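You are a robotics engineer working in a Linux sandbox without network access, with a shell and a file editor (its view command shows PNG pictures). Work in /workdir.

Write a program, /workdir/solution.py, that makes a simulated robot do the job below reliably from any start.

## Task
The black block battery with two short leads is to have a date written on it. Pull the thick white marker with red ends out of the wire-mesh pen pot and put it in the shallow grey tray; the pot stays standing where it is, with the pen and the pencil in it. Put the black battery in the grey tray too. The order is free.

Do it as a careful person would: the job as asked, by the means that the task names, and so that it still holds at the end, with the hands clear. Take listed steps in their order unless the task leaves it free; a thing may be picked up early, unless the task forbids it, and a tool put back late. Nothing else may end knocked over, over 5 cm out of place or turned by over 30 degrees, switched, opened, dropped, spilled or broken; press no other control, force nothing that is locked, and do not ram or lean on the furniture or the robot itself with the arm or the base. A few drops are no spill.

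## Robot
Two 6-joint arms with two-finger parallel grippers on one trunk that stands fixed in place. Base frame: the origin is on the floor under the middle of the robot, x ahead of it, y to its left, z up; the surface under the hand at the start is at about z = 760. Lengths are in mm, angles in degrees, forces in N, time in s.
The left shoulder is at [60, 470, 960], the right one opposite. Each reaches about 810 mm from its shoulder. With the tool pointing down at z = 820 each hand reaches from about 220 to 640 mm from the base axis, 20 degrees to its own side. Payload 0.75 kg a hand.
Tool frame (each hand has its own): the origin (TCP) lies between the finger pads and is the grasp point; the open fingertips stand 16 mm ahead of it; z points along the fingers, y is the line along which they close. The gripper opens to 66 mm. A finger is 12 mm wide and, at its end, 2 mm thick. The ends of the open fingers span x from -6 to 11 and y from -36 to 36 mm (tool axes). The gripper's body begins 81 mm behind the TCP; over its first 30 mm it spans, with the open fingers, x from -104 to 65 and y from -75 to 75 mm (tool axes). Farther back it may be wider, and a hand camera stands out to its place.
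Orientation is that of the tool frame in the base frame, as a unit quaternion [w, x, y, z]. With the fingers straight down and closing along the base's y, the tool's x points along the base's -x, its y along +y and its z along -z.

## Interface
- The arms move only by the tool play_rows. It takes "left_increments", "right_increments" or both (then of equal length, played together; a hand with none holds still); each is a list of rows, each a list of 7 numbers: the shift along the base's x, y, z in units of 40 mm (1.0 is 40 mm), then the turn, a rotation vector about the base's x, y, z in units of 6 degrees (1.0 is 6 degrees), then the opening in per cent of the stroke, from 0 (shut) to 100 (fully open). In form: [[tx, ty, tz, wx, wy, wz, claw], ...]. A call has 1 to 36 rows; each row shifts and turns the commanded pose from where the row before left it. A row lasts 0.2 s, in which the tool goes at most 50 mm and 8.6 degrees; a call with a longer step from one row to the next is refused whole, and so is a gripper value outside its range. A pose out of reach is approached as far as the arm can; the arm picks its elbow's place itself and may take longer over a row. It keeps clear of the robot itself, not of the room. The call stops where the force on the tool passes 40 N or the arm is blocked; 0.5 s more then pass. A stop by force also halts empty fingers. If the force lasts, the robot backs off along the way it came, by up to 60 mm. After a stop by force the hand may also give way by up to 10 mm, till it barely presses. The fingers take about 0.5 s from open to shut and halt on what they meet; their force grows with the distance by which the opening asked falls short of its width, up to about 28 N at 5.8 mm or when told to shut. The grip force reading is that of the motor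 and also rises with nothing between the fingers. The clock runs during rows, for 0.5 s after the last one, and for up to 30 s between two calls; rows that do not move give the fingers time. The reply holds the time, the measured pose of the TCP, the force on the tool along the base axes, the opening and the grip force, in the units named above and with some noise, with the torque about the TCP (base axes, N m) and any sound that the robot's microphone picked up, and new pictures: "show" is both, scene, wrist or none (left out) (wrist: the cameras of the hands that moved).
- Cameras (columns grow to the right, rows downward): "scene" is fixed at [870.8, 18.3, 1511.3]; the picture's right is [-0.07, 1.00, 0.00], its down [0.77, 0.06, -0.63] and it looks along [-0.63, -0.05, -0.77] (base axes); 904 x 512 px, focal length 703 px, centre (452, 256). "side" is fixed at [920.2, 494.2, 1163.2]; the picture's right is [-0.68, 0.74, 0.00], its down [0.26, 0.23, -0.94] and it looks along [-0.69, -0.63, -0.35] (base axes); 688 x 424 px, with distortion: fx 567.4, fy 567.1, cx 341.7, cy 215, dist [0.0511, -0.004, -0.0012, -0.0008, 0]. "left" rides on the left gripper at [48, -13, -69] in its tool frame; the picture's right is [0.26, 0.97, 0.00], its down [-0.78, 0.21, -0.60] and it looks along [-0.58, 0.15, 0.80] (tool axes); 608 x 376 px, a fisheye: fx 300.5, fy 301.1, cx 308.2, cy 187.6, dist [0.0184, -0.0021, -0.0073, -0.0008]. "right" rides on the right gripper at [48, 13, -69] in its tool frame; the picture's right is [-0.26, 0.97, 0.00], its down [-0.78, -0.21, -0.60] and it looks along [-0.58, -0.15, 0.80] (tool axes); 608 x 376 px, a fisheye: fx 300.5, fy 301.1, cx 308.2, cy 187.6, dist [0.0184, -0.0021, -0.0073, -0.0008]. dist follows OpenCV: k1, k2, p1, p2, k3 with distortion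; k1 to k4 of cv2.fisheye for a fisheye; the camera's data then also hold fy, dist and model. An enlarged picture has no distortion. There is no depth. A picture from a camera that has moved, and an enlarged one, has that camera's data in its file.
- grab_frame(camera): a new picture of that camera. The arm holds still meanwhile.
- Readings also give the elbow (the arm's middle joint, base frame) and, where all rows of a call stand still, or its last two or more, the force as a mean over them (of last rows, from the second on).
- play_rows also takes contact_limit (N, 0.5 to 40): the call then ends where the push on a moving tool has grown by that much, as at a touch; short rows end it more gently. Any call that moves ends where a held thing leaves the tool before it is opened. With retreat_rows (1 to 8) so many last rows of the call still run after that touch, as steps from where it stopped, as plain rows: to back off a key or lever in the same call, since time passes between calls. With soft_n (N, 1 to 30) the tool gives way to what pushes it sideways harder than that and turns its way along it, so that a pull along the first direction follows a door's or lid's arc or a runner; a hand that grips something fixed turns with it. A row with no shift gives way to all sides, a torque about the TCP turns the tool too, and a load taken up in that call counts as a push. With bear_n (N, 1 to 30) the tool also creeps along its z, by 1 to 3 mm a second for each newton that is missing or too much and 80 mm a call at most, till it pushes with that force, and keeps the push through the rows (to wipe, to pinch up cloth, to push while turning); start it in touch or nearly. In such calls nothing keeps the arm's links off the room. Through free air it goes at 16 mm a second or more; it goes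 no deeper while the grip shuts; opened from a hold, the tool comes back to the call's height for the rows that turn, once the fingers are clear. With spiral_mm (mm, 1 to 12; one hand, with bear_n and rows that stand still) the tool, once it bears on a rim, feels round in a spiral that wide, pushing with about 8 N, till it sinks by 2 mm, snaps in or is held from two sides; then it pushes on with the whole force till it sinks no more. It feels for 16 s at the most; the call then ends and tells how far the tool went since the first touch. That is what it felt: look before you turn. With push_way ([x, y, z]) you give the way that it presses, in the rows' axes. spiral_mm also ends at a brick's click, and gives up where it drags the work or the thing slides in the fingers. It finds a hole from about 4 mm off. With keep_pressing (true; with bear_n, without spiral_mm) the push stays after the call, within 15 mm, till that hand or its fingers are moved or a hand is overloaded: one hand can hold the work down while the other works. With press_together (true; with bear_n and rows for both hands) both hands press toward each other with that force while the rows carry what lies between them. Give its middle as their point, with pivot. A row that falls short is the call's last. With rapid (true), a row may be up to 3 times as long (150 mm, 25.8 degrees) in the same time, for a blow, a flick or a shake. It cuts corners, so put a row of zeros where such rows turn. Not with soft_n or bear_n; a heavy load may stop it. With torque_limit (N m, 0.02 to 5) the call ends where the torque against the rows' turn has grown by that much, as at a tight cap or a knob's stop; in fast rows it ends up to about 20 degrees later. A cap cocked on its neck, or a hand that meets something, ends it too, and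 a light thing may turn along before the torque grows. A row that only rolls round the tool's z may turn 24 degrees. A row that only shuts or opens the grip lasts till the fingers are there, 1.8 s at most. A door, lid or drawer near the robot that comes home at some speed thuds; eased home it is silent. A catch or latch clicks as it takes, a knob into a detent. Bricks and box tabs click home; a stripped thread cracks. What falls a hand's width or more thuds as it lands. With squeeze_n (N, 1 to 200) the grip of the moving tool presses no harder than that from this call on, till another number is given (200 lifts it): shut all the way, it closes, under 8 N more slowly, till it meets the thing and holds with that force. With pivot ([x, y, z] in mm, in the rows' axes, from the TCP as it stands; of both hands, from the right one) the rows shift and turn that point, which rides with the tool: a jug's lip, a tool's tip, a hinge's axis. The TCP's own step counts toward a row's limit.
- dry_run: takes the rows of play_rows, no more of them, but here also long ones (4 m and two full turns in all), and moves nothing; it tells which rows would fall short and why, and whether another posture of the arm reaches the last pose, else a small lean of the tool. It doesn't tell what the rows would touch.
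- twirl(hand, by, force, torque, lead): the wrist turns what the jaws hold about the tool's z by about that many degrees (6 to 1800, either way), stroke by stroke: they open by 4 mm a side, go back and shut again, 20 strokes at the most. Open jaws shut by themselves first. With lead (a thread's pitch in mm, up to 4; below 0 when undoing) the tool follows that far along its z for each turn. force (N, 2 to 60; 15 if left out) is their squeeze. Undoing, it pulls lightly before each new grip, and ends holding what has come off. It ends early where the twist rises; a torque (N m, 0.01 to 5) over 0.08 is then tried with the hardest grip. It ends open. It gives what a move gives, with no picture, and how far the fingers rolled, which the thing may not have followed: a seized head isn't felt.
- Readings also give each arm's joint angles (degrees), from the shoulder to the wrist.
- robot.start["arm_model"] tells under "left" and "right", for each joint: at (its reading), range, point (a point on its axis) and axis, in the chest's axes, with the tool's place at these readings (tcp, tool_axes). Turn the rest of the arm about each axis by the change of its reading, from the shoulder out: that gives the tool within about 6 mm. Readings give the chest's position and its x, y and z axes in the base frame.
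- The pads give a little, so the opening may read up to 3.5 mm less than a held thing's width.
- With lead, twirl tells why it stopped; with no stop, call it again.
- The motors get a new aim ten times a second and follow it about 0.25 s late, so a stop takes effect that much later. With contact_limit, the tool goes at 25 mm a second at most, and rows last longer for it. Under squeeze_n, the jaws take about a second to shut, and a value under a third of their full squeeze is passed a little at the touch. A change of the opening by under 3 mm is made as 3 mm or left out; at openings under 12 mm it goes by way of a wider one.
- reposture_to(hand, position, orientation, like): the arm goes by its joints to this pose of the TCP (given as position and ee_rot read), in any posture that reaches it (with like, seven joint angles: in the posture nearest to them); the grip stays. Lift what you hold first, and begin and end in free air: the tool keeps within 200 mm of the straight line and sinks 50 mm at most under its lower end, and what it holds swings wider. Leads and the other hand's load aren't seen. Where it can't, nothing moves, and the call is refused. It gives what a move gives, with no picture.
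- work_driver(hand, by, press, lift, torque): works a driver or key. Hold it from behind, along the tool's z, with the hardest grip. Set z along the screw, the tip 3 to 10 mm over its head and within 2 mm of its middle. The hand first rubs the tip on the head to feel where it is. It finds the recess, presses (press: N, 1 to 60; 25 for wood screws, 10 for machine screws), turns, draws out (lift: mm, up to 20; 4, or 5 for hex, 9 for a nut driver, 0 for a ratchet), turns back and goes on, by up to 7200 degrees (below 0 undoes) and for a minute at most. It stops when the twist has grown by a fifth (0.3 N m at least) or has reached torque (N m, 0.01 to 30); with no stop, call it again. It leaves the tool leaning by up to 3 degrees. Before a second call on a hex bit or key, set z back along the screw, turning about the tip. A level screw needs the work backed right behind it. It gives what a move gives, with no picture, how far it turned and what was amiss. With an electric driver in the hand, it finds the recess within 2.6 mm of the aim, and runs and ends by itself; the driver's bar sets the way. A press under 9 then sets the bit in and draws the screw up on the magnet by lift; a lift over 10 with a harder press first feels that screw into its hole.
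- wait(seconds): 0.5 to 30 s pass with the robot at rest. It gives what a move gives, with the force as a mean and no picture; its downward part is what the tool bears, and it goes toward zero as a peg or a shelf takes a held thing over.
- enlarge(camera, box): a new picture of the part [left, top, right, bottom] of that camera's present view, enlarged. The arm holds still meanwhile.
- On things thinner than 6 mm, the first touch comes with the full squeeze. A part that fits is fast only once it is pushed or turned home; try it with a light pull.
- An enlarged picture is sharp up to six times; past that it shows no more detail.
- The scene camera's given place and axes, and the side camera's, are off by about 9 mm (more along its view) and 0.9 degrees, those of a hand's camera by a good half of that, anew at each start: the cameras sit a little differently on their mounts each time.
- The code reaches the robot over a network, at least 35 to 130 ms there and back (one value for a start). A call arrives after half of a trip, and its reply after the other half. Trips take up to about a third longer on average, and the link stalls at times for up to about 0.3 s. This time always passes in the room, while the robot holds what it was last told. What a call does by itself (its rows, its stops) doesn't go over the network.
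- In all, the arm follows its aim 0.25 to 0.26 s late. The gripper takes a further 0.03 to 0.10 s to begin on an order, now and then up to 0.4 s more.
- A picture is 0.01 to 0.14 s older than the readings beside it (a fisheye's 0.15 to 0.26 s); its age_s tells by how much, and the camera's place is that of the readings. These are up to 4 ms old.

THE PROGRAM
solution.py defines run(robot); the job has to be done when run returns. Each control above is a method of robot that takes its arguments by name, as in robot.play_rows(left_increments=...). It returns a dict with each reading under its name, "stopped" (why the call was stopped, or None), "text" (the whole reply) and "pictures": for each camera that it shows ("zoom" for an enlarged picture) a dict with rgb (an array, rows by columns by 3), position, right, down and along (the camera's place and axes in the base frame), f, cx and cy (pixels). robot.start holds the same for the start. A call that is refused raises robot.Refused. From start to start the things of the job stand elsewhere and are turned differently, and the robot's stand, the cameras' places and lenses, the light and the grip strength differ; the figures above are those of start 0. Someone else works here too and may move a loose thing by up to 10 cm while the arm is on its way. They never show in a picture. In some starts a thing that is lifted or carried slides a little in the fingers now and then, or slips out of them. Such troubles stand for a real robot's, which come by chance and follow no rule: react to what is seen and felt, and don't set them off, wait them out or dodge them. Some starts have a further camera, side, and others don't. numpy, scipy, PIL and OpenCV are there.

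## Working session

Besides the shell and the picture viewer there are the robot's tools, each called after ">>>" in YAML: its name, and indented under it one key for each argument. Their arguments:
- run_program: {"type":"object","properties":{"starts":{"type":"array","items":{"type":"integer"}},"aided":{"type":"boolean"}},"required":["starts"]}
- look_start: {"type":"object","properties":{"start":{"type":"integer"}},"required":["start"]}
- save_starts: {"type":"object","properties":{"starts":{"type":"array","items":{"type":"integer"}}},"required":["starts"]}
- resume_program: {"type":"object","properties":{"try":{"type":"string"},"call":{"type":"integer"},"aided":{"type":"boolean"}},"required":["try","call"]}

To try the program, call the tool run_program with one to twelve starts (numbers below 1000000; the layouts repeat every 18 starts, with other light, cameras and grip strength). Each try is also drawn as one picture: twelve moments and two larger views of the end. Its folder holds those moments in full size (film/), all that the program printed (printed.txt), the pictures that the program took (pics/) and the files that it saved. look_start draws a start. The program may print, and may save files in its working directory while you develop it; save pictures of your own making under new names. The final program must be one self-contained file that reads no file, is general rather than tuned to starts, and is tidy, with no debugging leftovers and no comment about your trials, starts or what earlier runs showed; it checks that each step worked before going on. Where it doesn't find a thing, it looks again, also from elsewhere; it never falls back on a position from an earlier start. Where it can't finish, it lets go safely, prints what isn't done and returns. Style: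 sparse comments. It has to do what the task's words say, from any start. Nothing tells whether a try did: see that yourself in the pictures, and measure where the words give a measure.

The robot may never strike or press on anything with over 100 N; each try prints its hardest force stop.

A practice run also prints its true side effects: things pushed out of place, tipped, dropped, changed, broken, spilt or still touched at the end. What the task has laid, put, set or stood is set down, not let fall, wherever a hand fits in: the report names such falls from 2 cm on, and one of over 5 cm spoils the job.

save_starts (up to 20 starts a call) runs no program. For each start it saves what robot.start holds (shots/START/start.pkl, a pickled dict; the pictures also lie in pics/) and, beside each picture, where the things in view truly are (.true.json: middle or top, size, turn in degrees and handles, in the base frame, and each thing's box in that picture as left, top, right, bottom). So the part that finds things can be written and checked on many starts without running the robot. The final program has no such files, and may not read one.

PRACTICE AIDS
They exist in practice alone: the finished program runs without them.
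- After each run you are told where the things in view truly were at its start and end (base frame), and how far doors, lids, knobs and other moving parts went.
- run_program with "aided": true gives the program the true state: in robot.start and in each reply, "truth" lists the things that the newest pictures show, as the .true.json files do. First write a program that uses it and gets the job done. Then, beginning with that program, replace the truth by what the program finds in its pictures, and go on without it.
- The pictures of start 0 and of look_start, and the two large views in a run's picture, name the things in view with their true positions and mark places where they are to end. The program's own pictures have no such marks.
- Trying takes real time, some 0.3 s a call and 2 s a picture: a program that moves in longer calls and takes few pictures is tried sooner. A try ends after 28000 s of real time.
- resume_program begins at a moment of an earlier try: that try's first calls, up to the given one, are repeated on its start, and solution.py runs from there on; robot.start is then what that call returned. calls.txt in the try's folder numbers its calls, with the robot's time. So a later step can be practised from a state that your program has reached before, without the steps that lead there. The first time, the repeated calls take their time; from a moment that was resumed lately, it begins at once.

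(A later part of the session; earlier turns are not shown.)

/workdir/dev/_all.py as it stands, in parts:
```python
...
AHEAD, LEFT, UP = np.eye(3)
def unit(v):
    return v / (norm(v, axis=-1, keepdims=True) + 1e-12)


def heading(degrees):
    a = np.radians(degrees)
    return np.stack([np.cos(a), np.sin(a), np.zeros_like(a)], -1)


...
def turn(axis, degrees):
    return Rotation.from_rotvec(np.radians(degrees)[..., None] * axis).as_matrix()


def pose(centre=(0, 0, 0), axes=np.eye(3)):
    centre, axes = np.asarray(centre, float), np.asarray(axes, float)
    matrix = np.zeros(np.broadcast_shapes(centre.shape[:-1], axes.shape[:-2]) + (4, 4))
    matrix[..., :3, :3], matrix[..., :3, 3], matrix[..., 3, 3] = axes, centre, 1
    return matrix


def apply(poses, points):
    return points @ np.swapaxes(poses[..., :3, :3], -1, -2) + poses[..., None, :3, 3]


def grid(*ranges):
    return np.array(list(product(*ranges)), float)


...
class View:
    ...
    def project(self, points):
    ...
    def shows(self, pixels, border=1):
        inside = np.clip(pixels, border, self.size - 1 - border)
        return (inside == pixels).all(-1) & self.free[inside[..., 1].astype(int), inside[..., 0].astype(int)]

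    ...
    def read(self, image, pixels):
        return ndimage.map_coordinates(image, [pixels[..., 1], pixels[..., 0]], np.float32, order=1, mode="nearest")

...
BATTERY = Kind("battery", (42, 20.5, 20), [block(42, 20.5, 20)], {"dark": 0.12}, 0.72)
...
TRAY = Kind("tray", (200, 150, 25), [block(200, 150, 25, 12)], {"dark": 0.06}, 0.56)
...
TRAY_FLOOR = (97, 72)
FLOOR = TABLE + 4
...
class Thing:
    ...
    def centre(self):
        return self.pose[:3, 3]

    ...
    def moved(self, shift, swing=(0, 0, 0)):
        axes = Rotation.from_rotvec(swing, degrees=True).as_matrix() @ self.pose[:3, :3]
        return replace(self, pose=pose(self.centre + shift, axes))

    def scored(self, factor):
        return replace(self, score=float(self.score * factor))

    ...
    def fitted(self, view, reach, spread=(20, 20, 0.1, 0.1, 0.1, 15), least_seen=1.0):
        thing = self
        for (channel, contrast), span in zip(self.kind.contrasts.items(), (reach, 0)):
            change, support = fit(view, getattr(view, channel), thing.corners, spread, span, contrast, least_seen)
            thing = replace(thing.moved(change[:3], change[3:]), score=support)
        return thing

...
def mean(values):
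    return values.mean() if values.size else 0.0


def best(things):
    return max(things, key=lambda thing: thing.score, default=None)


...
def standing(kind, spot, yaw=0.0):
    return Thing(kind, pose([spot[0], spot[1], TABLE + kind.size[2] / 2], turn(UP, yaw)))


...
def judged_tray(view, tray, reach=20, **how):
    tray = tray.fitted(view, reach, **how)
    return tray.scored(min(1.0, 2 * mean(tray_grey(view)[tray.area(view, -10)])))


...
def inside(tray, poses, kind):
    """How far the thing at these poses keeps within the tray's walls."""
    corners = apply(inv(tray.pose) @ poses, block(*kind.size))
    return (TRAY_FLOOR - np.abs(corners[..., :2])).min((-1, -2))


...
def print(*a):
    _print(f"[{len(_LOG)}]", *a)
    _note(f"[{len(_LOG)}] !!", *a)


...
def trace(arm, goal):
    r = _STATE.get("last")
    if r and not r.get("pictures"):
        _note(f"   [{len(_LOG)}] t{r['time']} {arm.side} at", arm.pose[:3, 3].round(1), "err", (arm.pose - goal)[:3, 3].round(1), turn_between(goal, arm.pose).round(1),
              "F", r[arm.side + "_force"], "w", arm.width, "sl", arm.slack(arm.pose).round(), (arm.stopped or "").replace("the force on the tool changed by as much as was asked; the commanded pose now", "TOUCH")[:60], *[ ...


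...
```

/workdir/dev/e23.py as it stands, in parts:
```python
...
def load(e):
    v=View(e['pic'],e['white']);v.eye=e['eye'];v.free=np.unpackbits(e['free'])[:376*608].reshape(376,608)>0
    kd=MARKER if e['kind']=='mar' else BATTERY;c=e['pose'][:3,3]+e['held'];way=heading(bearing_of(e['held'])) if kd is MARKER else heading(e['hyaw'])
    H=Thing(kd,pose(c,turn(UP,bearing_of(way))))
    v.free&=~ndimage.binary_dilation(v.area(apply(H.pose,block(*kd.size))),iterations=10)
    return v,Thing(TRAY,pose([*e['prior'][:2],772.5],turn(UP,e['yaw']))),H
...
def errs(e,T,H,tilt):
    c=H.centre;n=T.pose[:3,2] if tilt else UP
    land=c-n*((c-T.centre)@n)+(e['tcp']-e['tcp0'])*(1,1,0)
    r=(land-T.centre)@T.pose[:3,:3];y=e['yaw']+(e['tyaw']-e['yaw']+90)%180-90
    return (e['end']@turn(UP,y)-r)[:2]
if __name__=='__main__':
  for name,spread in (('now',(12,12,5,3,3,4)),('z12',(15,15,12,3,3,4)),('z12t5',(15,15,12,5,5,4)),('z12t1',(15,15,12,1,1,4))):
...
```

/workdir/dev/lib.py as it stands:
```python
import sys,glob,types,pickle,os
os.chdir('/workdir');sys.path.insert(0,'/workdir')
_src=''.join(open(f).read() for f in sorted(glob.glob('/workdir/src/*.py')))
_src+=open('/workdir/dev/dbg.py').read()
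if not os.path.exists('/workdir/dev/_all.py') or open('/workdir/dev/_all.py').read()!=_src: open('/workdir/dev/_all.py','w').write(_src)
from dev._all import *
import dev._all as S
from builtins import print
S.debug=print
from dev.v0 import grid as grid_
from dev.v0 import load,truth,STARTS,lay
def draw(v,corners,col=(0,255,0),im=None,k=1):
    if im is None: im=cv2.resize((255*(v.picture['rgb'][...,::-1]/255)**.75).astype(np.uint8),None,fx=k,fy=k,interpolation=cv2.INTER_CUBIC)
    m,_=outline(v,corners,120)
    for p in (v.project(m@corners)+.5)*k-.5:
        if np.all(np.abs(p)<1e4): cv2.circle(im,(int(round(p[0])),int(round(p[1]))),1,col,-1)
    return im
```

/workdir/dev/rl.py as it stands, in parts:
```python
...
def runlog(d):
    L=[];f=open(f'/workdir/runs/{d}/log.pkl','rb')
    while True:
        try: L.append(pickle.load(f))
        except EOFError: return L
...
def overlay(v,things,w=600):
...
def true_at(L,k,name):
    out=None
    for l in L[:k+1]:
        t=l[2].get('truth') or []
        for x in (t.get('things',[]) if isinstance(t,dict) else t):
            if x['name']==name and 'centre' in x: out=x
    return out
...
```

View /workdir/v/sh.png

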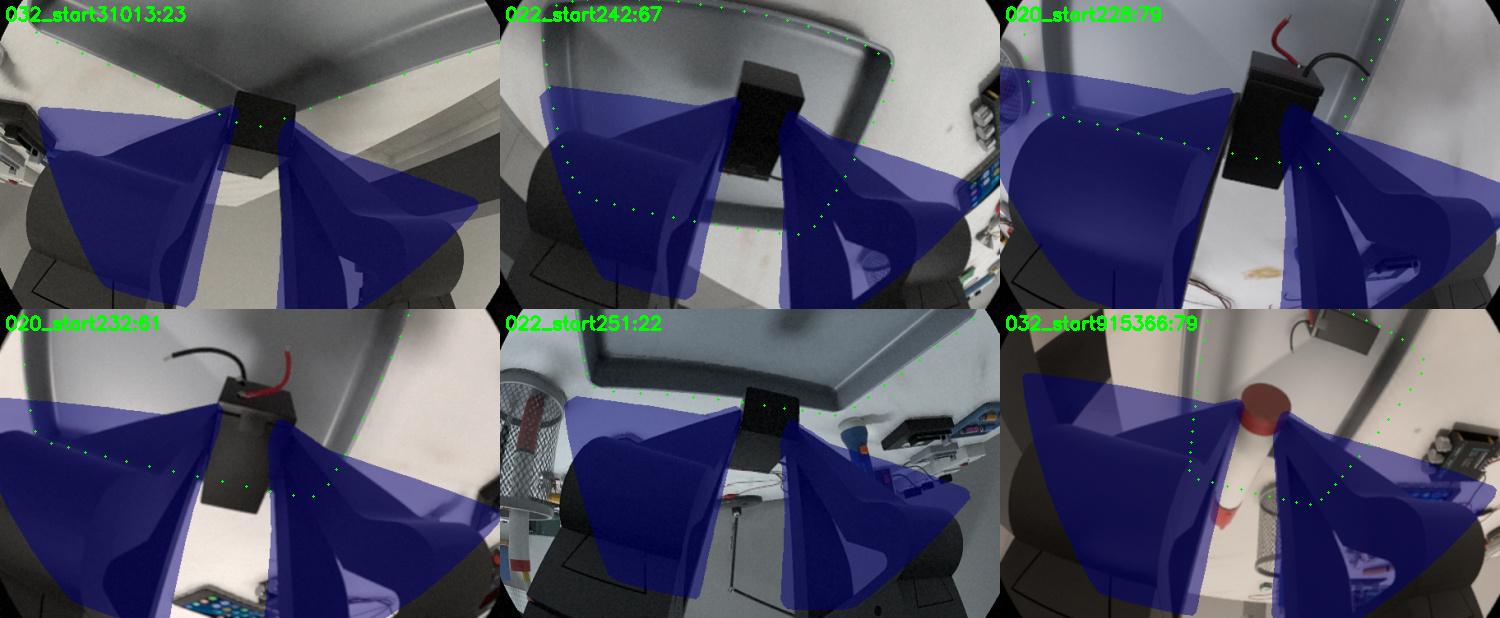

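```bash
cd /workdir && cat > dev/e24.py <<'E'
from e23 import *
import sys
def walls4(v,T):
    W=[grid(np.linspace(-88,88,18),[s*75],[12]) for s in(-1,1)]+[grid([s*100],np.linspace(-63,63,13),[12]) for s in(-1,1)]
    return [int(10*v.shows(v.project(apply(T.pose,x)),6).sum()) for x in W]
if __name__=='__main__':
  ims=[]
  for e in D:
    if norm(e['end'][:2])>100: continue
    v,T,H=load(e)
    s=best(judged_tray(v,T.moved(sh),15,spread=(20,20,15,6,6,6),least_seen=0.25).scored(1-norm(sh)/200) for sh in grid((0,-20,20),(0,-20,20),[0]))
    s=judged_tray(v,s,4,spread=(20,20,15,6,6,6),least_seen=0.25)
    w=walls4(v,s)
    if sum(x>=30 for x in w)<3: continue
    hb=''
    if e['kind']=='tor':
        v2=load(e)[0];v2.free=np.unpackbits(e['free'])[:376*608].reshape(376,608)>0
    print(e['id'],e['k'],e['kind'],w,'s',round(s.score,2),'flat',errs(e,s,H,0).round(),'tilt',errs(e,s,H,1).round(),'dz',round(s.centre[2]-772.5),'n',np.degrees(s.pose[:2,2]).round(1),'trueh',e['look'][2],'esth',round((H.centre-s.centre)@s.pose[:3,2]))
    if np.abs(errs(e,s,H,1)).max()>11:
        im=overlay(v,[s,H],500);cv2.putText(im,e['id'],(5,20),0,.6,(0,255,0),2);ims.append(im)
  ims=ims[:9]
  while len(ims)%3: ims.append(ims[0]*0)
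  cv2.imwrite('v/sh.png',np.vstack([np.hstack(ims[i:i+3]) for i in range(0,len(ims),3)]))
E
OMP_NUM_THREADS=1 python dev/e24.py
```

```text
020_224 56 tor [40, 50, 10, 50] s 0.85 flat [22.  9.] tilt [20. 12.] dz -1 n [-1.4 -3.7] trueh 37.0 esth 45
020_224 108 mar [80, 70, 0, 60] s 0.68 flat [-21.   2.] tilt [-24.   6.] dz -2 n [-0.5 -4.2] trueh 56.0 esth 63
020_225 46 tor [180, 60, 40, 130] s 0.78 flat [ 0. -5.] tilt [-1. -4.] dz -7 n [-1.1 -0.9] trueh 57.0 esth 61
020_226 111 mar [80, 70, 40, 0] s 0.86 flat [ 4. 10.] tilt [-0. 10.] dz -4 n [-2.5 -3.5] trueh 61.0 esth 63
020_228 111 mar [40, 60, 50, 0] s 0.94 flat [ 5. 10.] tilt [ 4. 11.] dz -9 n [-0.9 -1.4] trueh 58.0 esth 63
020_229 44 tor [30, 110, 40, 50] s 0.95 flat [-3.  7.] tilt [-2.  4.] dz -8 n [1.7 2.4] trueh 56.0 esth 57
020_229 73 mar [50, 50, 0, 30] s 0.69 flat [-6. -0.] tilt [-5. -2.] dz -4 n [0.6 1.5] trueh 60.0 esth 64
020_230 21 tor [120, 40, 80, 90] s 0.97 flat [-7.  7.] tilt [-7.  7.] dz -3 n [-0.  -0.2] trueh 61.0 esth 63
021_234 61 tor [100, 0, 50, 100] s 1.0 flat [-12.  10.] tilt [-12.  11.] dz 1 n [0.1 0.7] trueh 53.0 esth 55
021_235 52 tor [50, 100, 60, 70] s 1.0 flat [-4. 11.] tilt [-5. 11.] dz -3 n [-0.1 -1.9] trueh 52.0 esth 55
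021_236 38 tor [90, 80, 60, 60] s 0.87 flat [ 4. -8.] tilt [ 5. -5.] dz -4 n [-3.5  1.5] trueh 47.0 esth 49
021_237 116 tor [60, 70, 60, 60] s 0.88 flat [-6.  0.] tilt [-5.  2.] dz -2 n [-1.8 -1.3] trueh 59.0 esth 61
021_237 170 mar [90, 100, 10, 50] s 0.96 flat [ 5. -5.] tilt [ 7. -2.] dz -3 n [-3.1 -1.9] trueh 61.0 esth 62
021_238 20 tor [0, 90, 70, 80] s 0.96 flat [-10.   0.] tilt [-12.   1.] dz 3 n [ 1.3 -0.8] trueh 57.0 esth 53
021_239 83 mar [90, 50, 30, 0] s 0.72 flat [-8. -1.] tilt [-11.  -2.] dz -5 n [2.4 0.1] trueh 51.0 esth 59
021_239 154 tor [60, 90, 60, 40] s 0.92 flat [ 0. -2.] tilt [ 3. -1.] dz -4 n [-3.1 -1. ] trueh 52.0 esth 60
022_240 35 tor [60, 120, 60, 10] s 1.0 flat [-3.  4.] tilt [-3.  4.] dz -2 n [-0.2 -0.6] trueh 65.0 esth 62
022_242 67 tor [100, 60, 50, 40] s 0.93 flat [-3. 19.] tilt [-7. 17.] dz -1 n [ 4.1 -1.3] trueh 45.0 esth 57
022_243 36 tor [30, 50, 0, 80] s 1.0 flat [-10.  -1.] tilt [-12.   2.] dz -7 n [-3.1 -2.3] trueh 51.0 esth 58
022_243 67 mar [90, 60, 30, 0] s 1.0 flat [-11.   3.] tilt [-6.  3.] dz -16 n [-0.5  2.5] trueh 98.0 esth 112
022_244 66 tor [0, 40, 60, 70] s 1.0 flat [-2. 10.] tilt [-5.  8.] dz 1 n [-0.4 -4.2] trueh 48.0 esth 49
022_245 64 tor [90, 50, 70, 50] s 0.85 flat [ 14. -15.] tilt [ 11. -18.] dz 1 n [4.8 3.1] trueh 47.0 esth 49
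022_245 94 mar [110, 80, 60, 0] s 0.91 flat [17.  7.] tilt [13.  7.] dz -9 n [ 2.3 -0.3] trueh 94.0 esth 102
022_247 23 tor [120, 0, 100, 40] s 0.96 flat [-12.   5.] tilt [-9.  7.] dz 0 n [-2.4  1.2] trueh 54.0 esth 54
022_248 47 tor [70, 40, 50, 80] s 1.0 flat [-5.  8.] tilt [-5.  8.] dz -2 n [-0.2  0.7] trueh 55.0 esth 53
022_250 82 mar [90, 90, 60, 0] s 0.93 flat [11. -1.] tilt [10.  2.] dz -17 n [ 1.8 -0.4] trueh 106.0 esth 109
022_251 22 tor [100, 0, 50, 130] s 1.0 flat [ 12. -14.] tilt [ 12. -15.] dz -1 n [ 1.4 -0.5] trueh 66.0 esth 61
024_31004 86 tor [50, 30, 60, 60] s 0.95 flat [20. -6.] tilt [18. -9.] dz -5 n [3.5 0.9] trueh 46.0 esth 54
024_31004 123 mar [40, 80, 30, 0] s 0.88 flat [-44.   7.] tilt [-49.  15.] dz -7 n [-1.  -5.7] trueh 98.0 esth 92
024_31010 63 tor [160, 50, 70, 60] s 0.97 flat [-8.  2.] tilt [-9.  2.] dz -6 n [ 1.4 -0.6] trueh 47.0 esth 58
032_915366 79 mar [70, 60, 20, 70] s 0.0 flat [-58.  -9.] tilt [-56.  -9.] dz 11 n [-0.2  1.9] trueh 87.0 esth 75
```

View /workdir/v/sh.png

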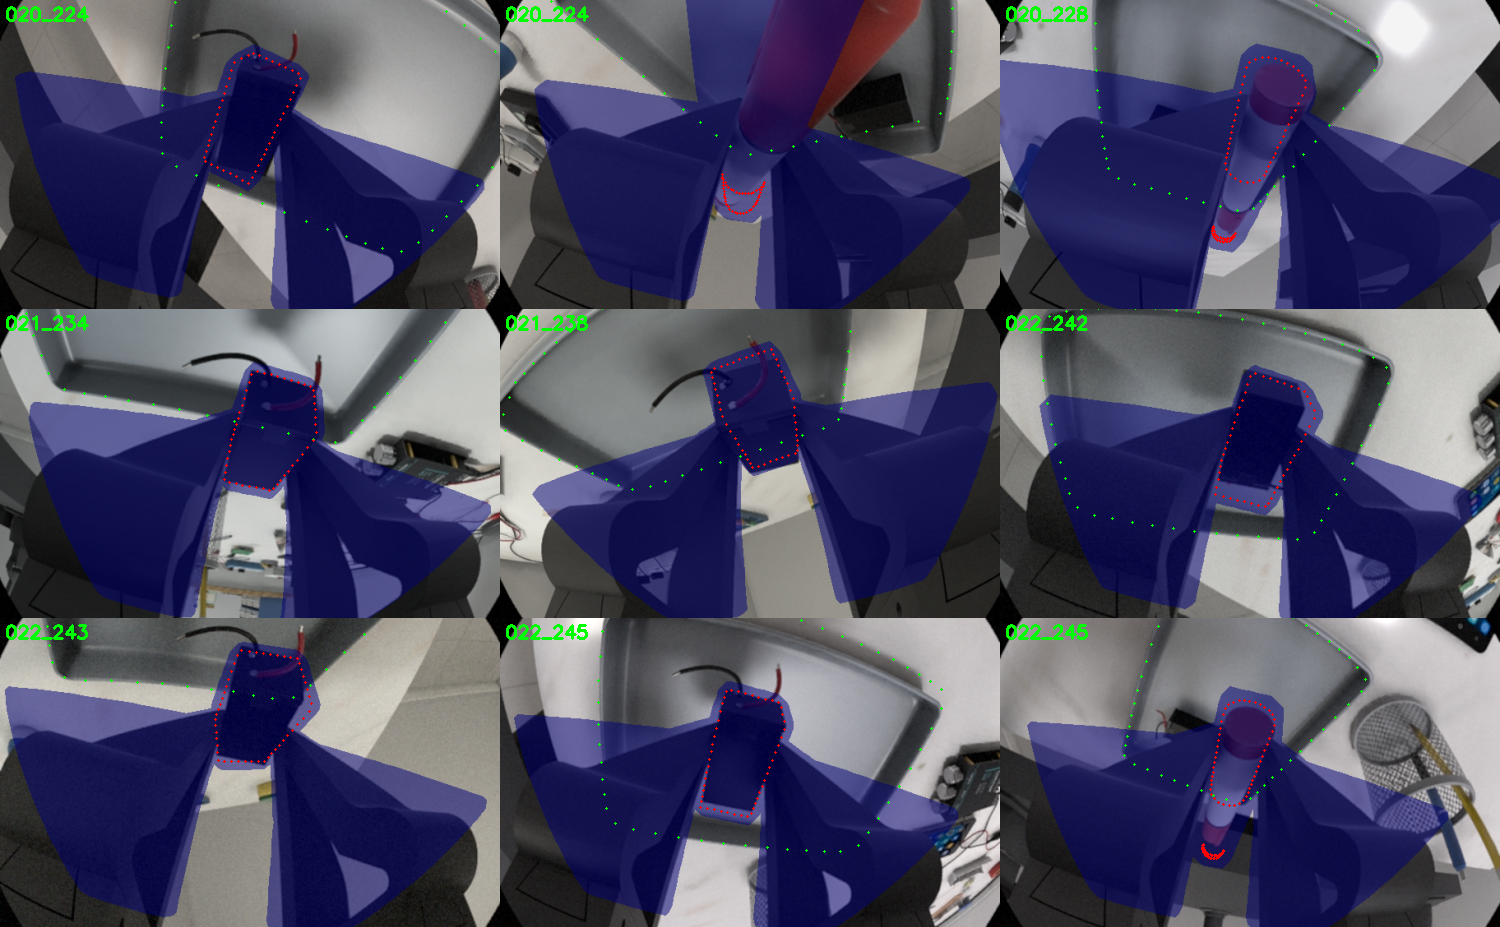

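```bash
cd /workdir && cat > dev/e25.py <<'E'
from e23 import *
ims=[]
for id_,k in (('022_242',67),('020_224',56),('022_245',64),('032_915366',79)):
    e=[e for e in D if e['id']==id_ and e['k']==k][0]
    v,T,H=load(e)
    im=np.uint8(255*np.clip(v.picture['rgb']/v.white.mean()*.8,0,1))[:200,:,::-1]
    b=np.uint8(np.clip((v.bluish+.05)/.25,0,1)*255)[:200]
    ims.append(cv2.resize(np.hstack([im,cv2.cvtColor(b,cv2.COLOR_GRAY2BGR)]),None,fx=1.4,fy=1.4,interpolation=cv2.INTER_CUBIC))
cv2.imwrite('v/sh.png',np.vstack(ims))
E
OMP_NUM_THREADS=1 python dev/e25.py
```

```text
(no output)
```

View /workdir/v/sh.png

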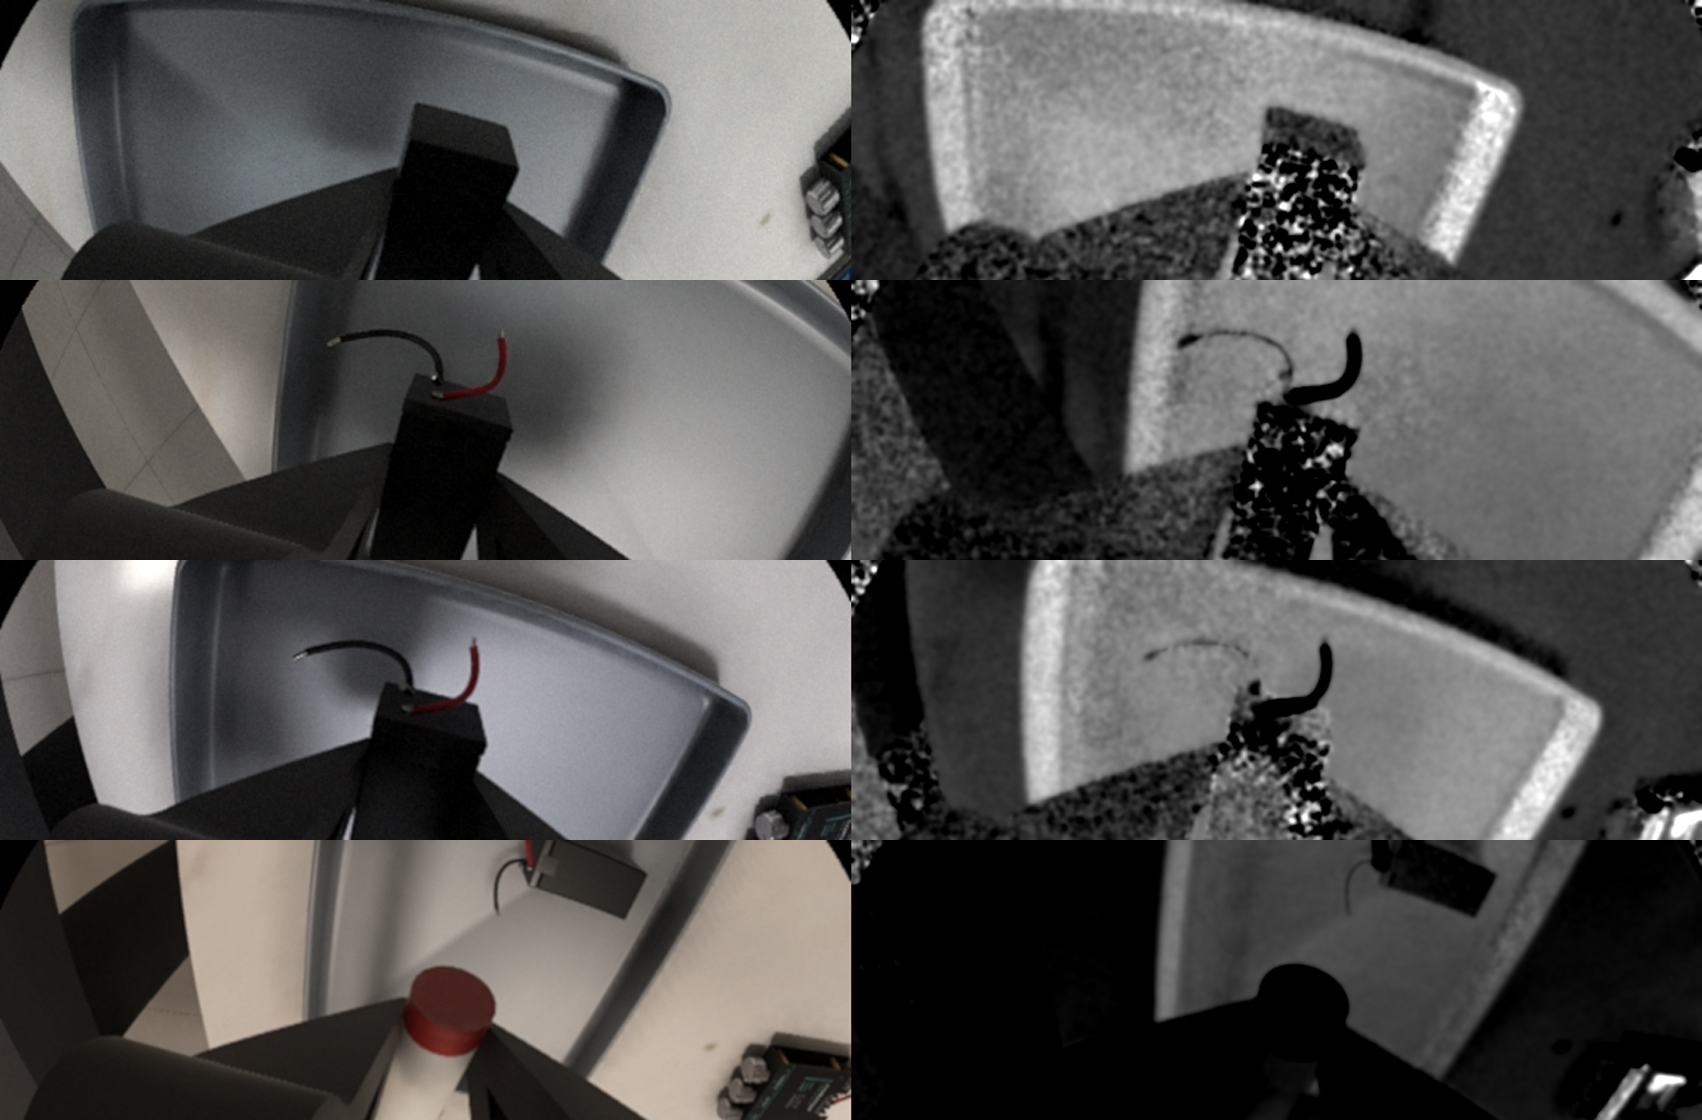

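```bash
cd /workdir && cat > dev/e26.py <<'E'
from e24 import *
TB=replace(TRAY,contrasts={"bluish":0.06})
def tfit(v,T,spread,reach=15,shifts=(0,-25,25)):
    T=replace(T,kind=TB)
    s=best(T.moved(sh).fitted(v,reach,spread=spread,least_seen=0.25).scored(1-norm(sh)/200) for sh in grid(shifts,shifts,[0]))
    return s.fitted(v,3,spread=spread,least_seen=0.25)
if __name__=='__main__':
  ims=[];R=[]
  for e in D:
    if norm(e['end'][:2])>100: continue
    v,T,H=load(e)
    s=tfit(v,T,(20,20,12,5,5,5))
    w=walls4(v,s)
    if sum(x>=30 for x in w)<3: continue
    y=e['yaw']+(e['tyaw']-e['yaw']+90)%180-90
    look=v.axes[2]*(1,1,0);fw=unit(-e['pose'][:3,0]*(1,1,0));F=np.array([fw,np.cross(UP,fw)])[:,:2]
    er=turn(UP,y)[:2,:2]@errs(e,s,H,1)
    n=s.pose[:3,2];land=H.centre-n*((H.centre-s.centre)@n);el=turn(UP,y)[:2,:2]@((e['look']@turn(UP,y)-(land-s.centre)@s.pose[:3,:3])[:2])
    print(e['id'],e['k'],e['kind'],w,'s',round(s.score,2),'flat',errs(e,s,H,0).round(),'tilt',errs(e,s,H,1).round(),'cam',(F@er).round(),'at look',(F@el).round(),'dz',round(s.centre[2]-772.5),'n',np.degrees(s.pose[:2,2]).round(1),'h',e['look'][2],round((H.centre-s.centre)@s.pose[:3,2]))
    R.append([*errs(e,s,H,0),*errs(e,s,H,1),*(F@er),*(F@el)])
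    if np.abs(errs(e,s,H,1)).max()>9:
        im=overlay(v,[s,H],500);cv2.putText(im,e['id'],(5,20),0,.6,(0,255,0),2);ims.append(im)
  R=np.array(R);print('mean',R.mean(0).round(1),'sd',R.std(0).round(1))
  ims=ims[:9]
  while len(ims)%3: ims.append(ims[0]*0)
  cv2.imwrite('v/sh.png',np.vstack([np.hstack(ims[i:i+3]) for i in range(0,len(ims),3)]))
E
OMP_NUM_THREADS=1 python dev/e26.py
```

```text
020_225 46 tor [150, 60, 40, 130] s 0.71 flat [  2. -10.] tilt [ 4. -9.] cam [-9. -5.] at look [-13. -11.] dz -4 n [-0.9  2.4] h 57.0 57
020_226 111 mar [80, 70, 40, 0] s 0.92 flat [3. 8.] tilt [1. 7.] cam [3. 7.] at look [0. 3.] dz -3 n [-1.  -1.7] h 61.0 62
020_228 111 mar [40, 60, 50, 0] s 0.65 flat [ 6. 10.] tilt [ 6. 13.] cam [ 8. 11.] at look [6. 7.] dz -9 n [-2.2  0.1] h 58.0 62
020_229 44 tor [40, 110, 40, 60] s 0.99 flat [-5.  9.] tilt [-3.  6.] cam [-6. -3.] at look [-6. -9.] dz -5 n [1.9 3.4] h 56.0 54
020_230 21 tor [120, 40, 80, 90] s 0.93 flat [-9.  8.] tilt [-9.  7.] cam [8. 9.] at look [7. 8.] dz -1 n [0.9 0.5] h 61.0 60
021_234 61 tor [100, 0, 50, 100] s 1.0 flat [-10.  10.] tilt [-10.  10.] cam [-10. -10.] at look [-7. -8.] dz 1 n [0.6 0. ] h 53.0 55
021_235 52 tor [50, 90, 50, 80] s 0.99 flat [-4. 14.] tilt [-6. 14.] cam [-13.  -7.] at look [-9. -9.] dz -1 n [-0.4 -1.1] h 52.0 53
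021_235 106 mar [90, 90, 0, 30] s 0.82 flat [-5. -5.] tilt [-7. -6.] cam [7. 5.] at look [8. 5.] dz -5 n [ 0.8 -1.9] h 58.0 59
021_236 38 tor [90, 80, 60, 60] s 0.81 flat [-1. -9.] tilt [-1. -7.] cam [-1. -7.] at look [ -1. -10.] dz -3 n [-2.7  1.1] h 47.0 48
021_237 116 tor [60, 60, 60, 60] s 0.95 flat [-7.  3.] tilt [-7.  5.] cam [-5. -7.] at look [ -8. -11.] dz -1 n [-1.1 -1.6] h 59.0 59
021_237 170 mar [90, 100, 10, 50] s 0.96 flat [ 2. -4.] tilt [ 4. -2.] cam [5. 2.] at look [ 2. -1.] dz -2 n [-2.5 -1. ] h 61.0 60
021_239 154 tor [60, 80, 60, 50] s 0.84 flat [0. 2.] tilt [2. 2.] cam [-2.  2.] at look [-6. -1.] dz -2 n [-1.7 -0.6] h 52.0 57
022_240 35 tor [60, 120, 60, 10] s 0.96 flat [-3.  6.] tilt [-4.  7.] cam [-7. -4.] at look [ -7. -10.] dz 0 n [-0.6 -0.8] h 65.0 60
022_242 67 tor [70, 50, 50, 50] s 0.92 flat [ 0. 15.] tilt [-1. 13.] cam [13.  1.] at look [10.  5.] dz -1 n [2.1 0.7] h 45.0 56
022_243 36 tor [30, 50, 0, 80] s 1.0 flat [-9. -5.] tilt [-8. -3.] cam [-9. -3.] at look [-5. -7.] dz -4 n [-1.6  0.4] h 51.0 58
022_243 67 mar [90, 60, 40, 0] s 0.86 flat [-12.   3.] tilt [-9.  4.] cam [ 9. -3.] at look [ 3. -1.] dz -12 n [-1.1  1.7] h 98.0 108
022_244 66 tor [0, 40, 50, 60] s 1.0 flat [-2. 10.] tilt [-4.  9.] cam [-9. -3.] at look [-4. -7.] dz 3 n [-0.3 -3. ] h 48.0 46
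022_244 96 mar [90, 110, 0, 40] s 0.84 flat [8. 5.] tilt [3. 4.] cam [2. 4.] at look [-0. -2.] dz -6 n [-1.  -3.1] h 101.0 102
022_245 64 tor [120, 60, 60, 50] s 0.94 flat [15. -7.] tilt [12. -7.] cam [ -7. -12.] at look [-7. -7.] dz -2 n [3.2 0.2] h 47.0 51
022_245 94 mar [100, 90, 60, 0] s 0.81 flat [12.  6.] tilt [9. 7.] cam [10.  4.] at look [7. 5.] dz -6 n [ 1.5 -0.8] h 94.0 99
022_247 23 tor [120, 0, 100, 40] s 1.0 flat [-12.   6.] tilt [-10.   6.] cam [ -6. -10.] at look [ -5. -11.] dz 1 n [-1.7  1.6] h 54.0 54
022_248 47 tor [70, 40, 50, 90] s 0.84 flat [-8.  7.] tilt [-7.  6.] cam [6. 7.] at look [4. 8.] dz -1 n [0.7 1.2] h 55.0 52
022_250 82 mar [80, 100, 60, 0] s 1.0 flat [4. 0.] tilt [-4.  3.] cam [ 4. -3.] at look [6. 1.] dz -16 n [4.  2.2] h 106.0 110
022_251 22 tor [100, 0, 50, 130] s 1.0 flat [ 10. -11.] tilt [ 10. -13.] cam [13.  9.] at look [16. 11.] dz 0 n [ 1.3 -0.5] h 66.0 60
024_31004 86 tor [50, 20, 60, 70] s 0.95 flat [18. -4.] tilt [15. -7.] cam [ 7. 15.] at look [ 9. 10.] dz -4 n [ 4.  -0.1] h 46.0 53
024_31010 63 tor [150, 50, 70, 60] s 0.91 flat [-8.  3.] tilt [-8.  2.] cam [2. 8.] at look [-2. 10.] dz -4 n [0.6 0.7] h 47.0 54
mean [-0.6  2.6 -1.1  2.7  0.5  0.2 -0.2 -1.3] sd [8.2 7.3 7.2 7.1 7.8 7.1 7.  7.5]
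```

View /workdir/v/sh.png

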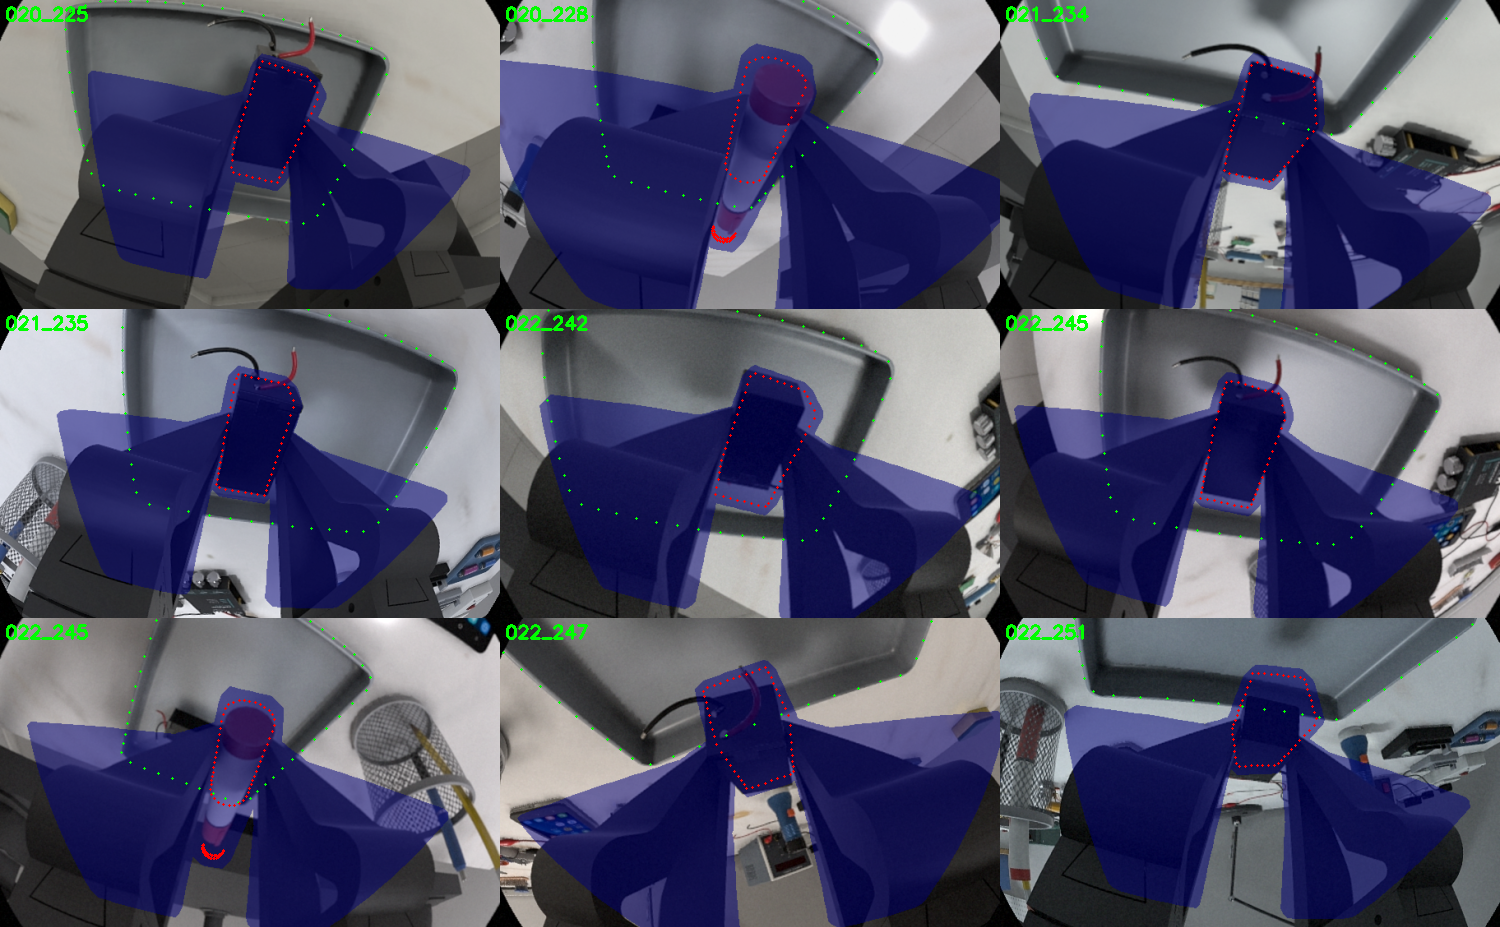

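```bash
cd /workdir && grep -h "seen \|TRUE" runs/032_start915366/trace.txt | tail -4 | cut -c1-330; grep -h "seen \|TRUE" runs/032_start31013/trace.txt | tail -5 | cut -c1-330
cat > dev/e27.py <<'E'
# the last survey: margins and slopes as the program saw them
from rl import *
import glob,re
num=lambda s:np.array(re.findall(r'-?\d+\.?\d*',s),float)
out=[]
for b in sys.argv[1:]:
  for p in sorted(glob.glob(f'/workdir/runs/{b}_start*')):
    d=p.split('/')[-1]
    try: L=runlog(d);T=open(p+'/trace.txt').read().splitlines()
    except Exception: continue
    i=max(j for j,l in enumerate(T) if ' seen scene' in l)
    get=lambda n:[num(x) for x in re.findall(n+r'\(([^)]*)\)',T[i])]
    if not(get('tray') and get('marker') and get('battery')): print(d,'partial');continue
    t=get('tray')[0];m=max(get('marker'),key=lambda x:x[-1]);bt=max(get('battery'),key=lambda x:x[-1])
    Tr=standing(TRAY,t[:2],t[3]);way=heading(m[3])*np.cos(np.radians(m[4]))+UP*np.sin(np.radians(m[4]))
    ends=m[:3]+np.outer([-67.5,67.5],way)
    marg=lambda Tr,e:(TRAY_FLOOR-np.abs(apply(inv(Tr.pose),e)[:,:2])).min(0).round()
    eye=np.array(L[0][2]['pictures']['scene']['position']);s=m[:3]-eye;g=ends+s/s[2]*(FLOOR+9-ends[:,2].min())
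    try:
        tt=true_at(L,len(L),'parts tray');tm=true_at(L,len(L),'marker pen');TT=standing(TRAY,tt['centre'],tt['yaw']);te=tm['centre']+np.outer([-67.5,67.5],heading(tm['yaw']))
        tr=marg(TT,te),tm['centre'][2],tm['tilt']
    except Exception: tr=''
    print(d[:3],d[9:],'z',m[2],'el',m[4],'s',m[5],'raw',marg(Tr,ends),'grounded',marg(Tr,g),'true',*tr,'| bat',round(float(inside(Tr,standing(BATTERY,bt[:2],bt[3]).pose,BATTERY))),bt[5])
E
OMP_NUM_THREADS=1 python dev/e27.py 019 020 021 022 024 032
```

```text
      TRUE marker pen [384. 151. 786.] yaw -93.0 tilt 91
      TRUE torch battery [428. 214. 774.] yaw 178.0 tilt 0
      TRUE parts tray [409. 195. 772.] yaw -92.0 tilt 0
[95] seen scene pen(482,-59,835 yaw0 el90 s0.61) pencil(513,-50,850 yaw10 el86 s0.55) pot(484,-33,809 yaw-4 el-0 s0.63) tray(426,151,772 yaw87 el-0 s0.74) battery(448,186,770 yaw-2 el0 s1.18) marker(395,121,778 yaw89 el-14 s0.96)
      TRUE marker pen [451. 157. 797.] yaw 58.0 tilt 92
      TRUE marker pen [451. 157. 777.] yaw 59.0 tilt 93
      TRUE marker pen [451. 158. 774.] yaw 58.0 tilt 93
      TRUE marker pen [449. 161. 775.] yaw 58.0 tilt 91
[65] seen scene pen(449,-78,834 yaw-30 el79 s0.82) pencil(487,-65,849 yaw-32 el82 s0.75) pot(459,-49,809 yaw-5 el0 s0.83) tray(418,165,772 yaw65 el-0 s0.92) battery(406,224,770 yaw98 el0 s1.08) marker(442,160,780 yaw-121 el-1 s1.25)
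019 212 z 768.0 el -1.0 s 1.03 raw [26. 31.] grounded [18. 34.] true [20. 32.] 774.0 126 | bat 34 1.22
019 216 z 778.0 el 0.0 s 0.82 raw [12. 42.] grounded [ 9. 38.] true [10. 40.] 772.0 145 | bat 24 1.11
019 217 z 761.0 el -0.0 s 1.26 raw [19. 27.] grounded [17. 40.] true [17. 38.] 774.0 36 | bat 33 0.92
019 218 z 825.0 el 67.0 s 0.35 raw [-65. -54.] grounded [-70. -48.] true [  51. -229.] 768.0 54 | bat 42 0.98
019 220 z 764.0 el -1.0 s 1.26 raw [26. 30.] grounded [30. 39.] true [28. 37.] 772.0 162 | bat 42 1.0
019 221 z 772.0 el -2.0 s 1.05 raw [2. 6.] grounded [4. 2.] true [4. 6.] 774.0 96 | bat 12 1.18
019 222 z 771.0 el 2.0 s 1.22 raw [ -48. -104.] grounded [ -52. -102.] true [-146. -183.] 769.0 0 | bat 41 1.02
019_start223 partial
020 222 z 778.0 el 1.0 s 1.19 raw [17. 37.] grounded [21. 37.] true [25. 36.] 774.0 108 | bat 28 1.08
020 224 z 768.0 el 1.0 s 1.2 raw [33. 23.] grounded [32. 24.] true [31. 26.] 772.0 162 | bat 30 0.96
020 225 z 766.0 el -1.0 s 1.05 raw [27. 30.] grounded [24. 37.] true [26. 36.] 774.0 90 | bat 33 1.13
020 226 z 768.0 el 2.0 s 1.11 raw [26. 16.] grounded [29. 23.] true [27. 22.] 774.0 108 | bat 32 1.24
020 227 z 768.0 el 0.0 s 1.23 raw [26. 36.] grounded [24. 38.] true [26. 38.] 774.0 90 | bat 27 1.14
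020 228 z 775.0 el -3.0 s 1.03 raw [20. 20.] grounded [19. 20.] true [22. 20.] 774.0 90 | bat 39 0.98
020 229 z 766.0 el 0.0 s 1.19 raw [27. 47.] grounded [25. 45.] true [27. 41.] 774.0 108 | bat 23 1.15
020 230 z 770.0 el 2.0 s 1.08 raw [25. 33.] grounded [27. 32.] true [30. 29.] 773.0 162 | bat 28 1.13
020 231 z 766.0 el -1.0 s 1.22 raw [34. 29.] grounded [31. 34.] true [31. 36.] 773.0 0 | bat 34 1.05
020 232 z 775.0 el -0.0 s 1.27 raw [17. 32.] grounded [17. 30.] true [17. 30.] 772.0 145 | bat 33 1.18
021 231 z 767.0 el 1.0 s 1.23 raw [28. 54.] grounded [29. 58.] true [26. 63.] 774.0 90 | bat 42 0.43
021 233 z 788.0 el 3.0 s 1.23 raw [30. 32.] grounded [29. 41.] true [30. 43.] 774.0 72 | bat 19 0.89
021 234 z 767.0 el -2.0 s 1.24 raw [29. 33.] grounded [25. 39.] true [26. 34.] 774.0 108 | bat 30 1.18
021 235 z 780.0 el 1.0 s 1.26 raw [31. 23.] grounded [30. 21.] true [32. 24.] 774.0 126 | bat 31 0.75
021 236 z 769.0 el -0.0 s 1.24 raw [28. 52.] grounded [27. 49.] true [30. 50.] 772.0 36 | bat 34 1.21
021 237 z 773.0 el 2.0 s 1.06 raw [23. 16.] grounded [21. 17.] true [23. 17.] 774.0 36 | bat 32 0.98
021 238 z 771.0 el 1.0 s 1.22 raw [34. 47.] grounded [32. 47.] true [33. 41.] 774.0 108 | bat 35 1.11
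021 239 z 776.0 el -3.0 s 1.02 raw [16. 60.] grounded [15. 61.] true [17. 56.] 774.0 108 | bat 26 0.76
022 240 z 765.0 el -1.0 s 1.19 raw [20. 44.] grounded [27. 42.] true [22. 40.] 774.0 90 | bat 24 1.1
022 241 z 768.0 el 0.0 s 1.23 raw [18. 51.] grounded [21. 48.] true [20. 46.] 774.0 90 | bat 19 1.14
022 242 z 771.0 el 0.0 s 1.22 raw [32. 21.] grounded [31. 21.] true [32. 23.] 774.0 36 | bat 34 1.22
022 243 z 771.0 el 1.0 s 1.12 raw [23. 42.] grounded [23. 44.] true [26. 48.] 774.0 90 | bat 35 1.07
022 244 z 762.0 el -0.0 s 1.27 raw [11. 25.] grounded [ 7. 37.] true [ 8. 36.] 774.0 90 | bat 33 1.24
022 245 z 766.0 el -5.0 s 1.25 raw [15. 20.] grounded [ 9. 13.] true [11. 20.] 774.0 108 | bat 32 1.09
022 246 z 779.0 el 1.0 s 1.26 raw [31. 48.] grounded [29. 51.] true [29. 50.] 774.0 90 | bat 12 1.08
022 247 z 764.0 el -1.0 s 1.22 raw [22. 33.] grounded [29. 36.] true [24. 38.] 773.0 144 | bat 25 1.2
022 248 z 771.0 el 1.0 s 1.18 raw [22. 33.] grounded [24. 34.] true [22. 32.] 774.0 126 | bat 29 1.12
022 249 z 777.0 el 3.0 s 1.22 raw [32. 29.] grounded [32. 29.] true [32. 30.] 774.0 90 | bat 19 0.85
022 250 z 780.0 el -1.0 s 0.94 raw [ 4. 57.] grounded [ 7. 56.] true [ 3. 49.] 774.0 90 | bat 6 1.05
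022 251 z 782.0 el -2.0 s 0.84 raw [ 3. 41.] grounded [ 5. 39.] true [ 5. 34.] 774.0 90 | bat 14 0.74
024 31004 z 773.0 el 1.0 s 1.28 raw [22. 42.] grounded [21. 41.] true [25. 36.] 774.0 90 | bat 18 1.05
024 31005 z 771.0 el -2.0 s 1.09 raw [26. 43.] grounded [24. 46.] true [24. 42.] 774.0 90 | bat 29 1.03
024 31008 z 764.0 el -1.0 s 1.22 raw [21. 31.] grounded [27. 35.] true [27. 34.] 774.0 90 | bat 28 1.22
024 31010 z 766.0 el -0.0 s 1.21 raw [29. 36.] grounded [29. 35.] true [28. 32.] 774.0 108 | bat 32 1.12
032 31013 z 780.0 el -1.0 s 1.25 raw [24. 41.] grounded [24. 47.] true [25. 48.] 774.0 90 | bat 16 1.08
032 915366 z 778.0 el -14.0 s 0.96 raw [-0. 40.] grounded [-12.  49.] true [-15.  47.] 786.0 90 | bat 31 1.18
```

```bash
cd /workdir && cat dev/lib.py dev/pl.py | head -70; cat runs/031_start128457/printed.txt | head -20; cat runs/031_start128457/calls.txt | head -20
```

```text
import sys,glob,types,pickle,os
os.chdir('/workdir');sys.path.insert(0,'/workdir')
_src=''.join(open(f).read() for f in sorted(glob.glob('/workdir/src/*.py')))
_src+=open('/workdir/dev/dbg.py').read()
if not os.path.exists('/workdir/dev/_all.py') or open('/workdir/dev/_all.py').read()!=_src: open('/workdir/dev/_all.py','w').write(_src)
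from dev._all import *
import dev._all as S
from builtins import print
S.debug=print
from dev.v0 import grid as grid_
from dev.v0 import load,truth,STARTS,lay
def draw(v,corners,col=(0,255,0),im=None,k=1):
    if im is None: im=cv2.resize((255*(v.picture['rgb'][...,::-1]/255)**.75).astype(np.uint8),None,fx=k,fy=k,interpolation=cv2.INTER_CUBIC)
    m,_=outline(v,corners,120)
    for p in (v.project(m@corners)+.5)*k-.5:
        if np.all(np.abs(p)<1e4): cv2.circle(im,(int(round(p[0])),int(round(p[1]))),1,col,-1)
    return im
from lib import *
import time
from e1 import tbat
class Fake:
    Refused=RuntimeError
    def __init__(s,i): s.start=load(i)
def pen(k,t):
    ax=turn(UP,t['yaw'])@np.array([np.cos(np.radians(t['tilt'])),0,np.sin(np.radians(t['tilt']))]);return stick(k,t['centre']-ax*k.size[0]/2,ax)
def things(i):
    T=lay(i)
    m=Thing(MARKER,pose(T['marker pen']['centre'],np.array([[0,0,1],[0,1,0],[-1,0,0.]]).T))
    return {TRAY:standing(TRAY,T['parts tray']['centre'],T['parts tray']['yaw']),POT:standing(POT,T['pen pot']['centre']),BATTERY:standing(BATTERY,tbat(T),T['torch battery']['yaw']),MARKER:m,**{k:pen(k,T[k.name]) for k in (PEN,PENCIL)}}
def bare(i):
    T=lay(i);c=np.array(T['pen pot']['centre'])*(1,1,0);P=grid(range(-152,60,16),range(-400,400,16),[0])@turn(UP,T['pen pot']['yaw']+90).T+c
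    th=things(i);return P[(apart(P,c)>85)&(np.abs(apply(inv(th[TRAY].pose),P)[:,:2])>(145,120)).any(1)&(apart(P,th[BATTERY].centre)>60)]
if __name__=='__main__':
  for i in map(int,sys.argv[1:]):
    J=Job(Fake(i));J.things=things(i);J.bare=bare(i);print('---',i)
    for k in (BATTERY,BATTERY,BATTERY,MARKER):
        if J.stowed(k): continue
        t0=time.time();th=J.things[k];g,pl=J.plan(th);held=squeezed(th,g.pose)
        c,goal=J.rest(g,held,pl);J.things[k]=Thing(k,goal@held.pose)
        print('     ',k.name,'gaps',g.arm.gaps(g.pose[None],obstacles_round(th,J.things),48).ravel().round(),'sl',g.arm.slack(g.pose).round(),'-> ',show(J.things[k]),'in',inside(J.things[TRAY],J.things[k].pose,k).round(),'sl',g.arm.slack(goal).round(),'gaps',g.arm.gaps(goal[None],obstacles(J.things,k),release_opening(k),held).ravel().round(),f'{time.time()-t0:.1f}s')
Trying again: the battery is not before the fingers
Trying again: the battery is out of reach
Trying again: the battery is out of reach
Trying again: the battery is out of reach
Trying again: the battery is out of reach
Trying again: the battery is out of reach
Trying again: the battery is out of reach
Trying again: the battery is out of reach
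Trying again: the battery is out of reach
Trying again: the battery is out of reach
Trying again: the battery is out of reach
Trying again: the battery is out of reach
Trying again: the battery is out of reach
Trying again: the battery is out of reach
Trying again: the battery is out of reach
Not done: the tray does not hold the battery.
1 4.9 s play_rows
2 5.0 s grab_frame
3 5.5 s enlarge
4 10.1 s enlarge
5 10.9 s enlarge
6 11.8 s enlarge
7 18.5 s play_rows
8 19.3 s play_rows
9 21.7 s play_rows
10 22.9 s play_rows
11 24.0 s play_rows
12 24.8 s play_rows
13 25.9 s play_rows
14 27.4 s play_rows
15 29.6 s play_rows
16 33.8 s play_rows
17 33.9 s grab_frame
18 34.3 s enlarge
19 39.8 s enlarge
20 40.7 s enlarge
```

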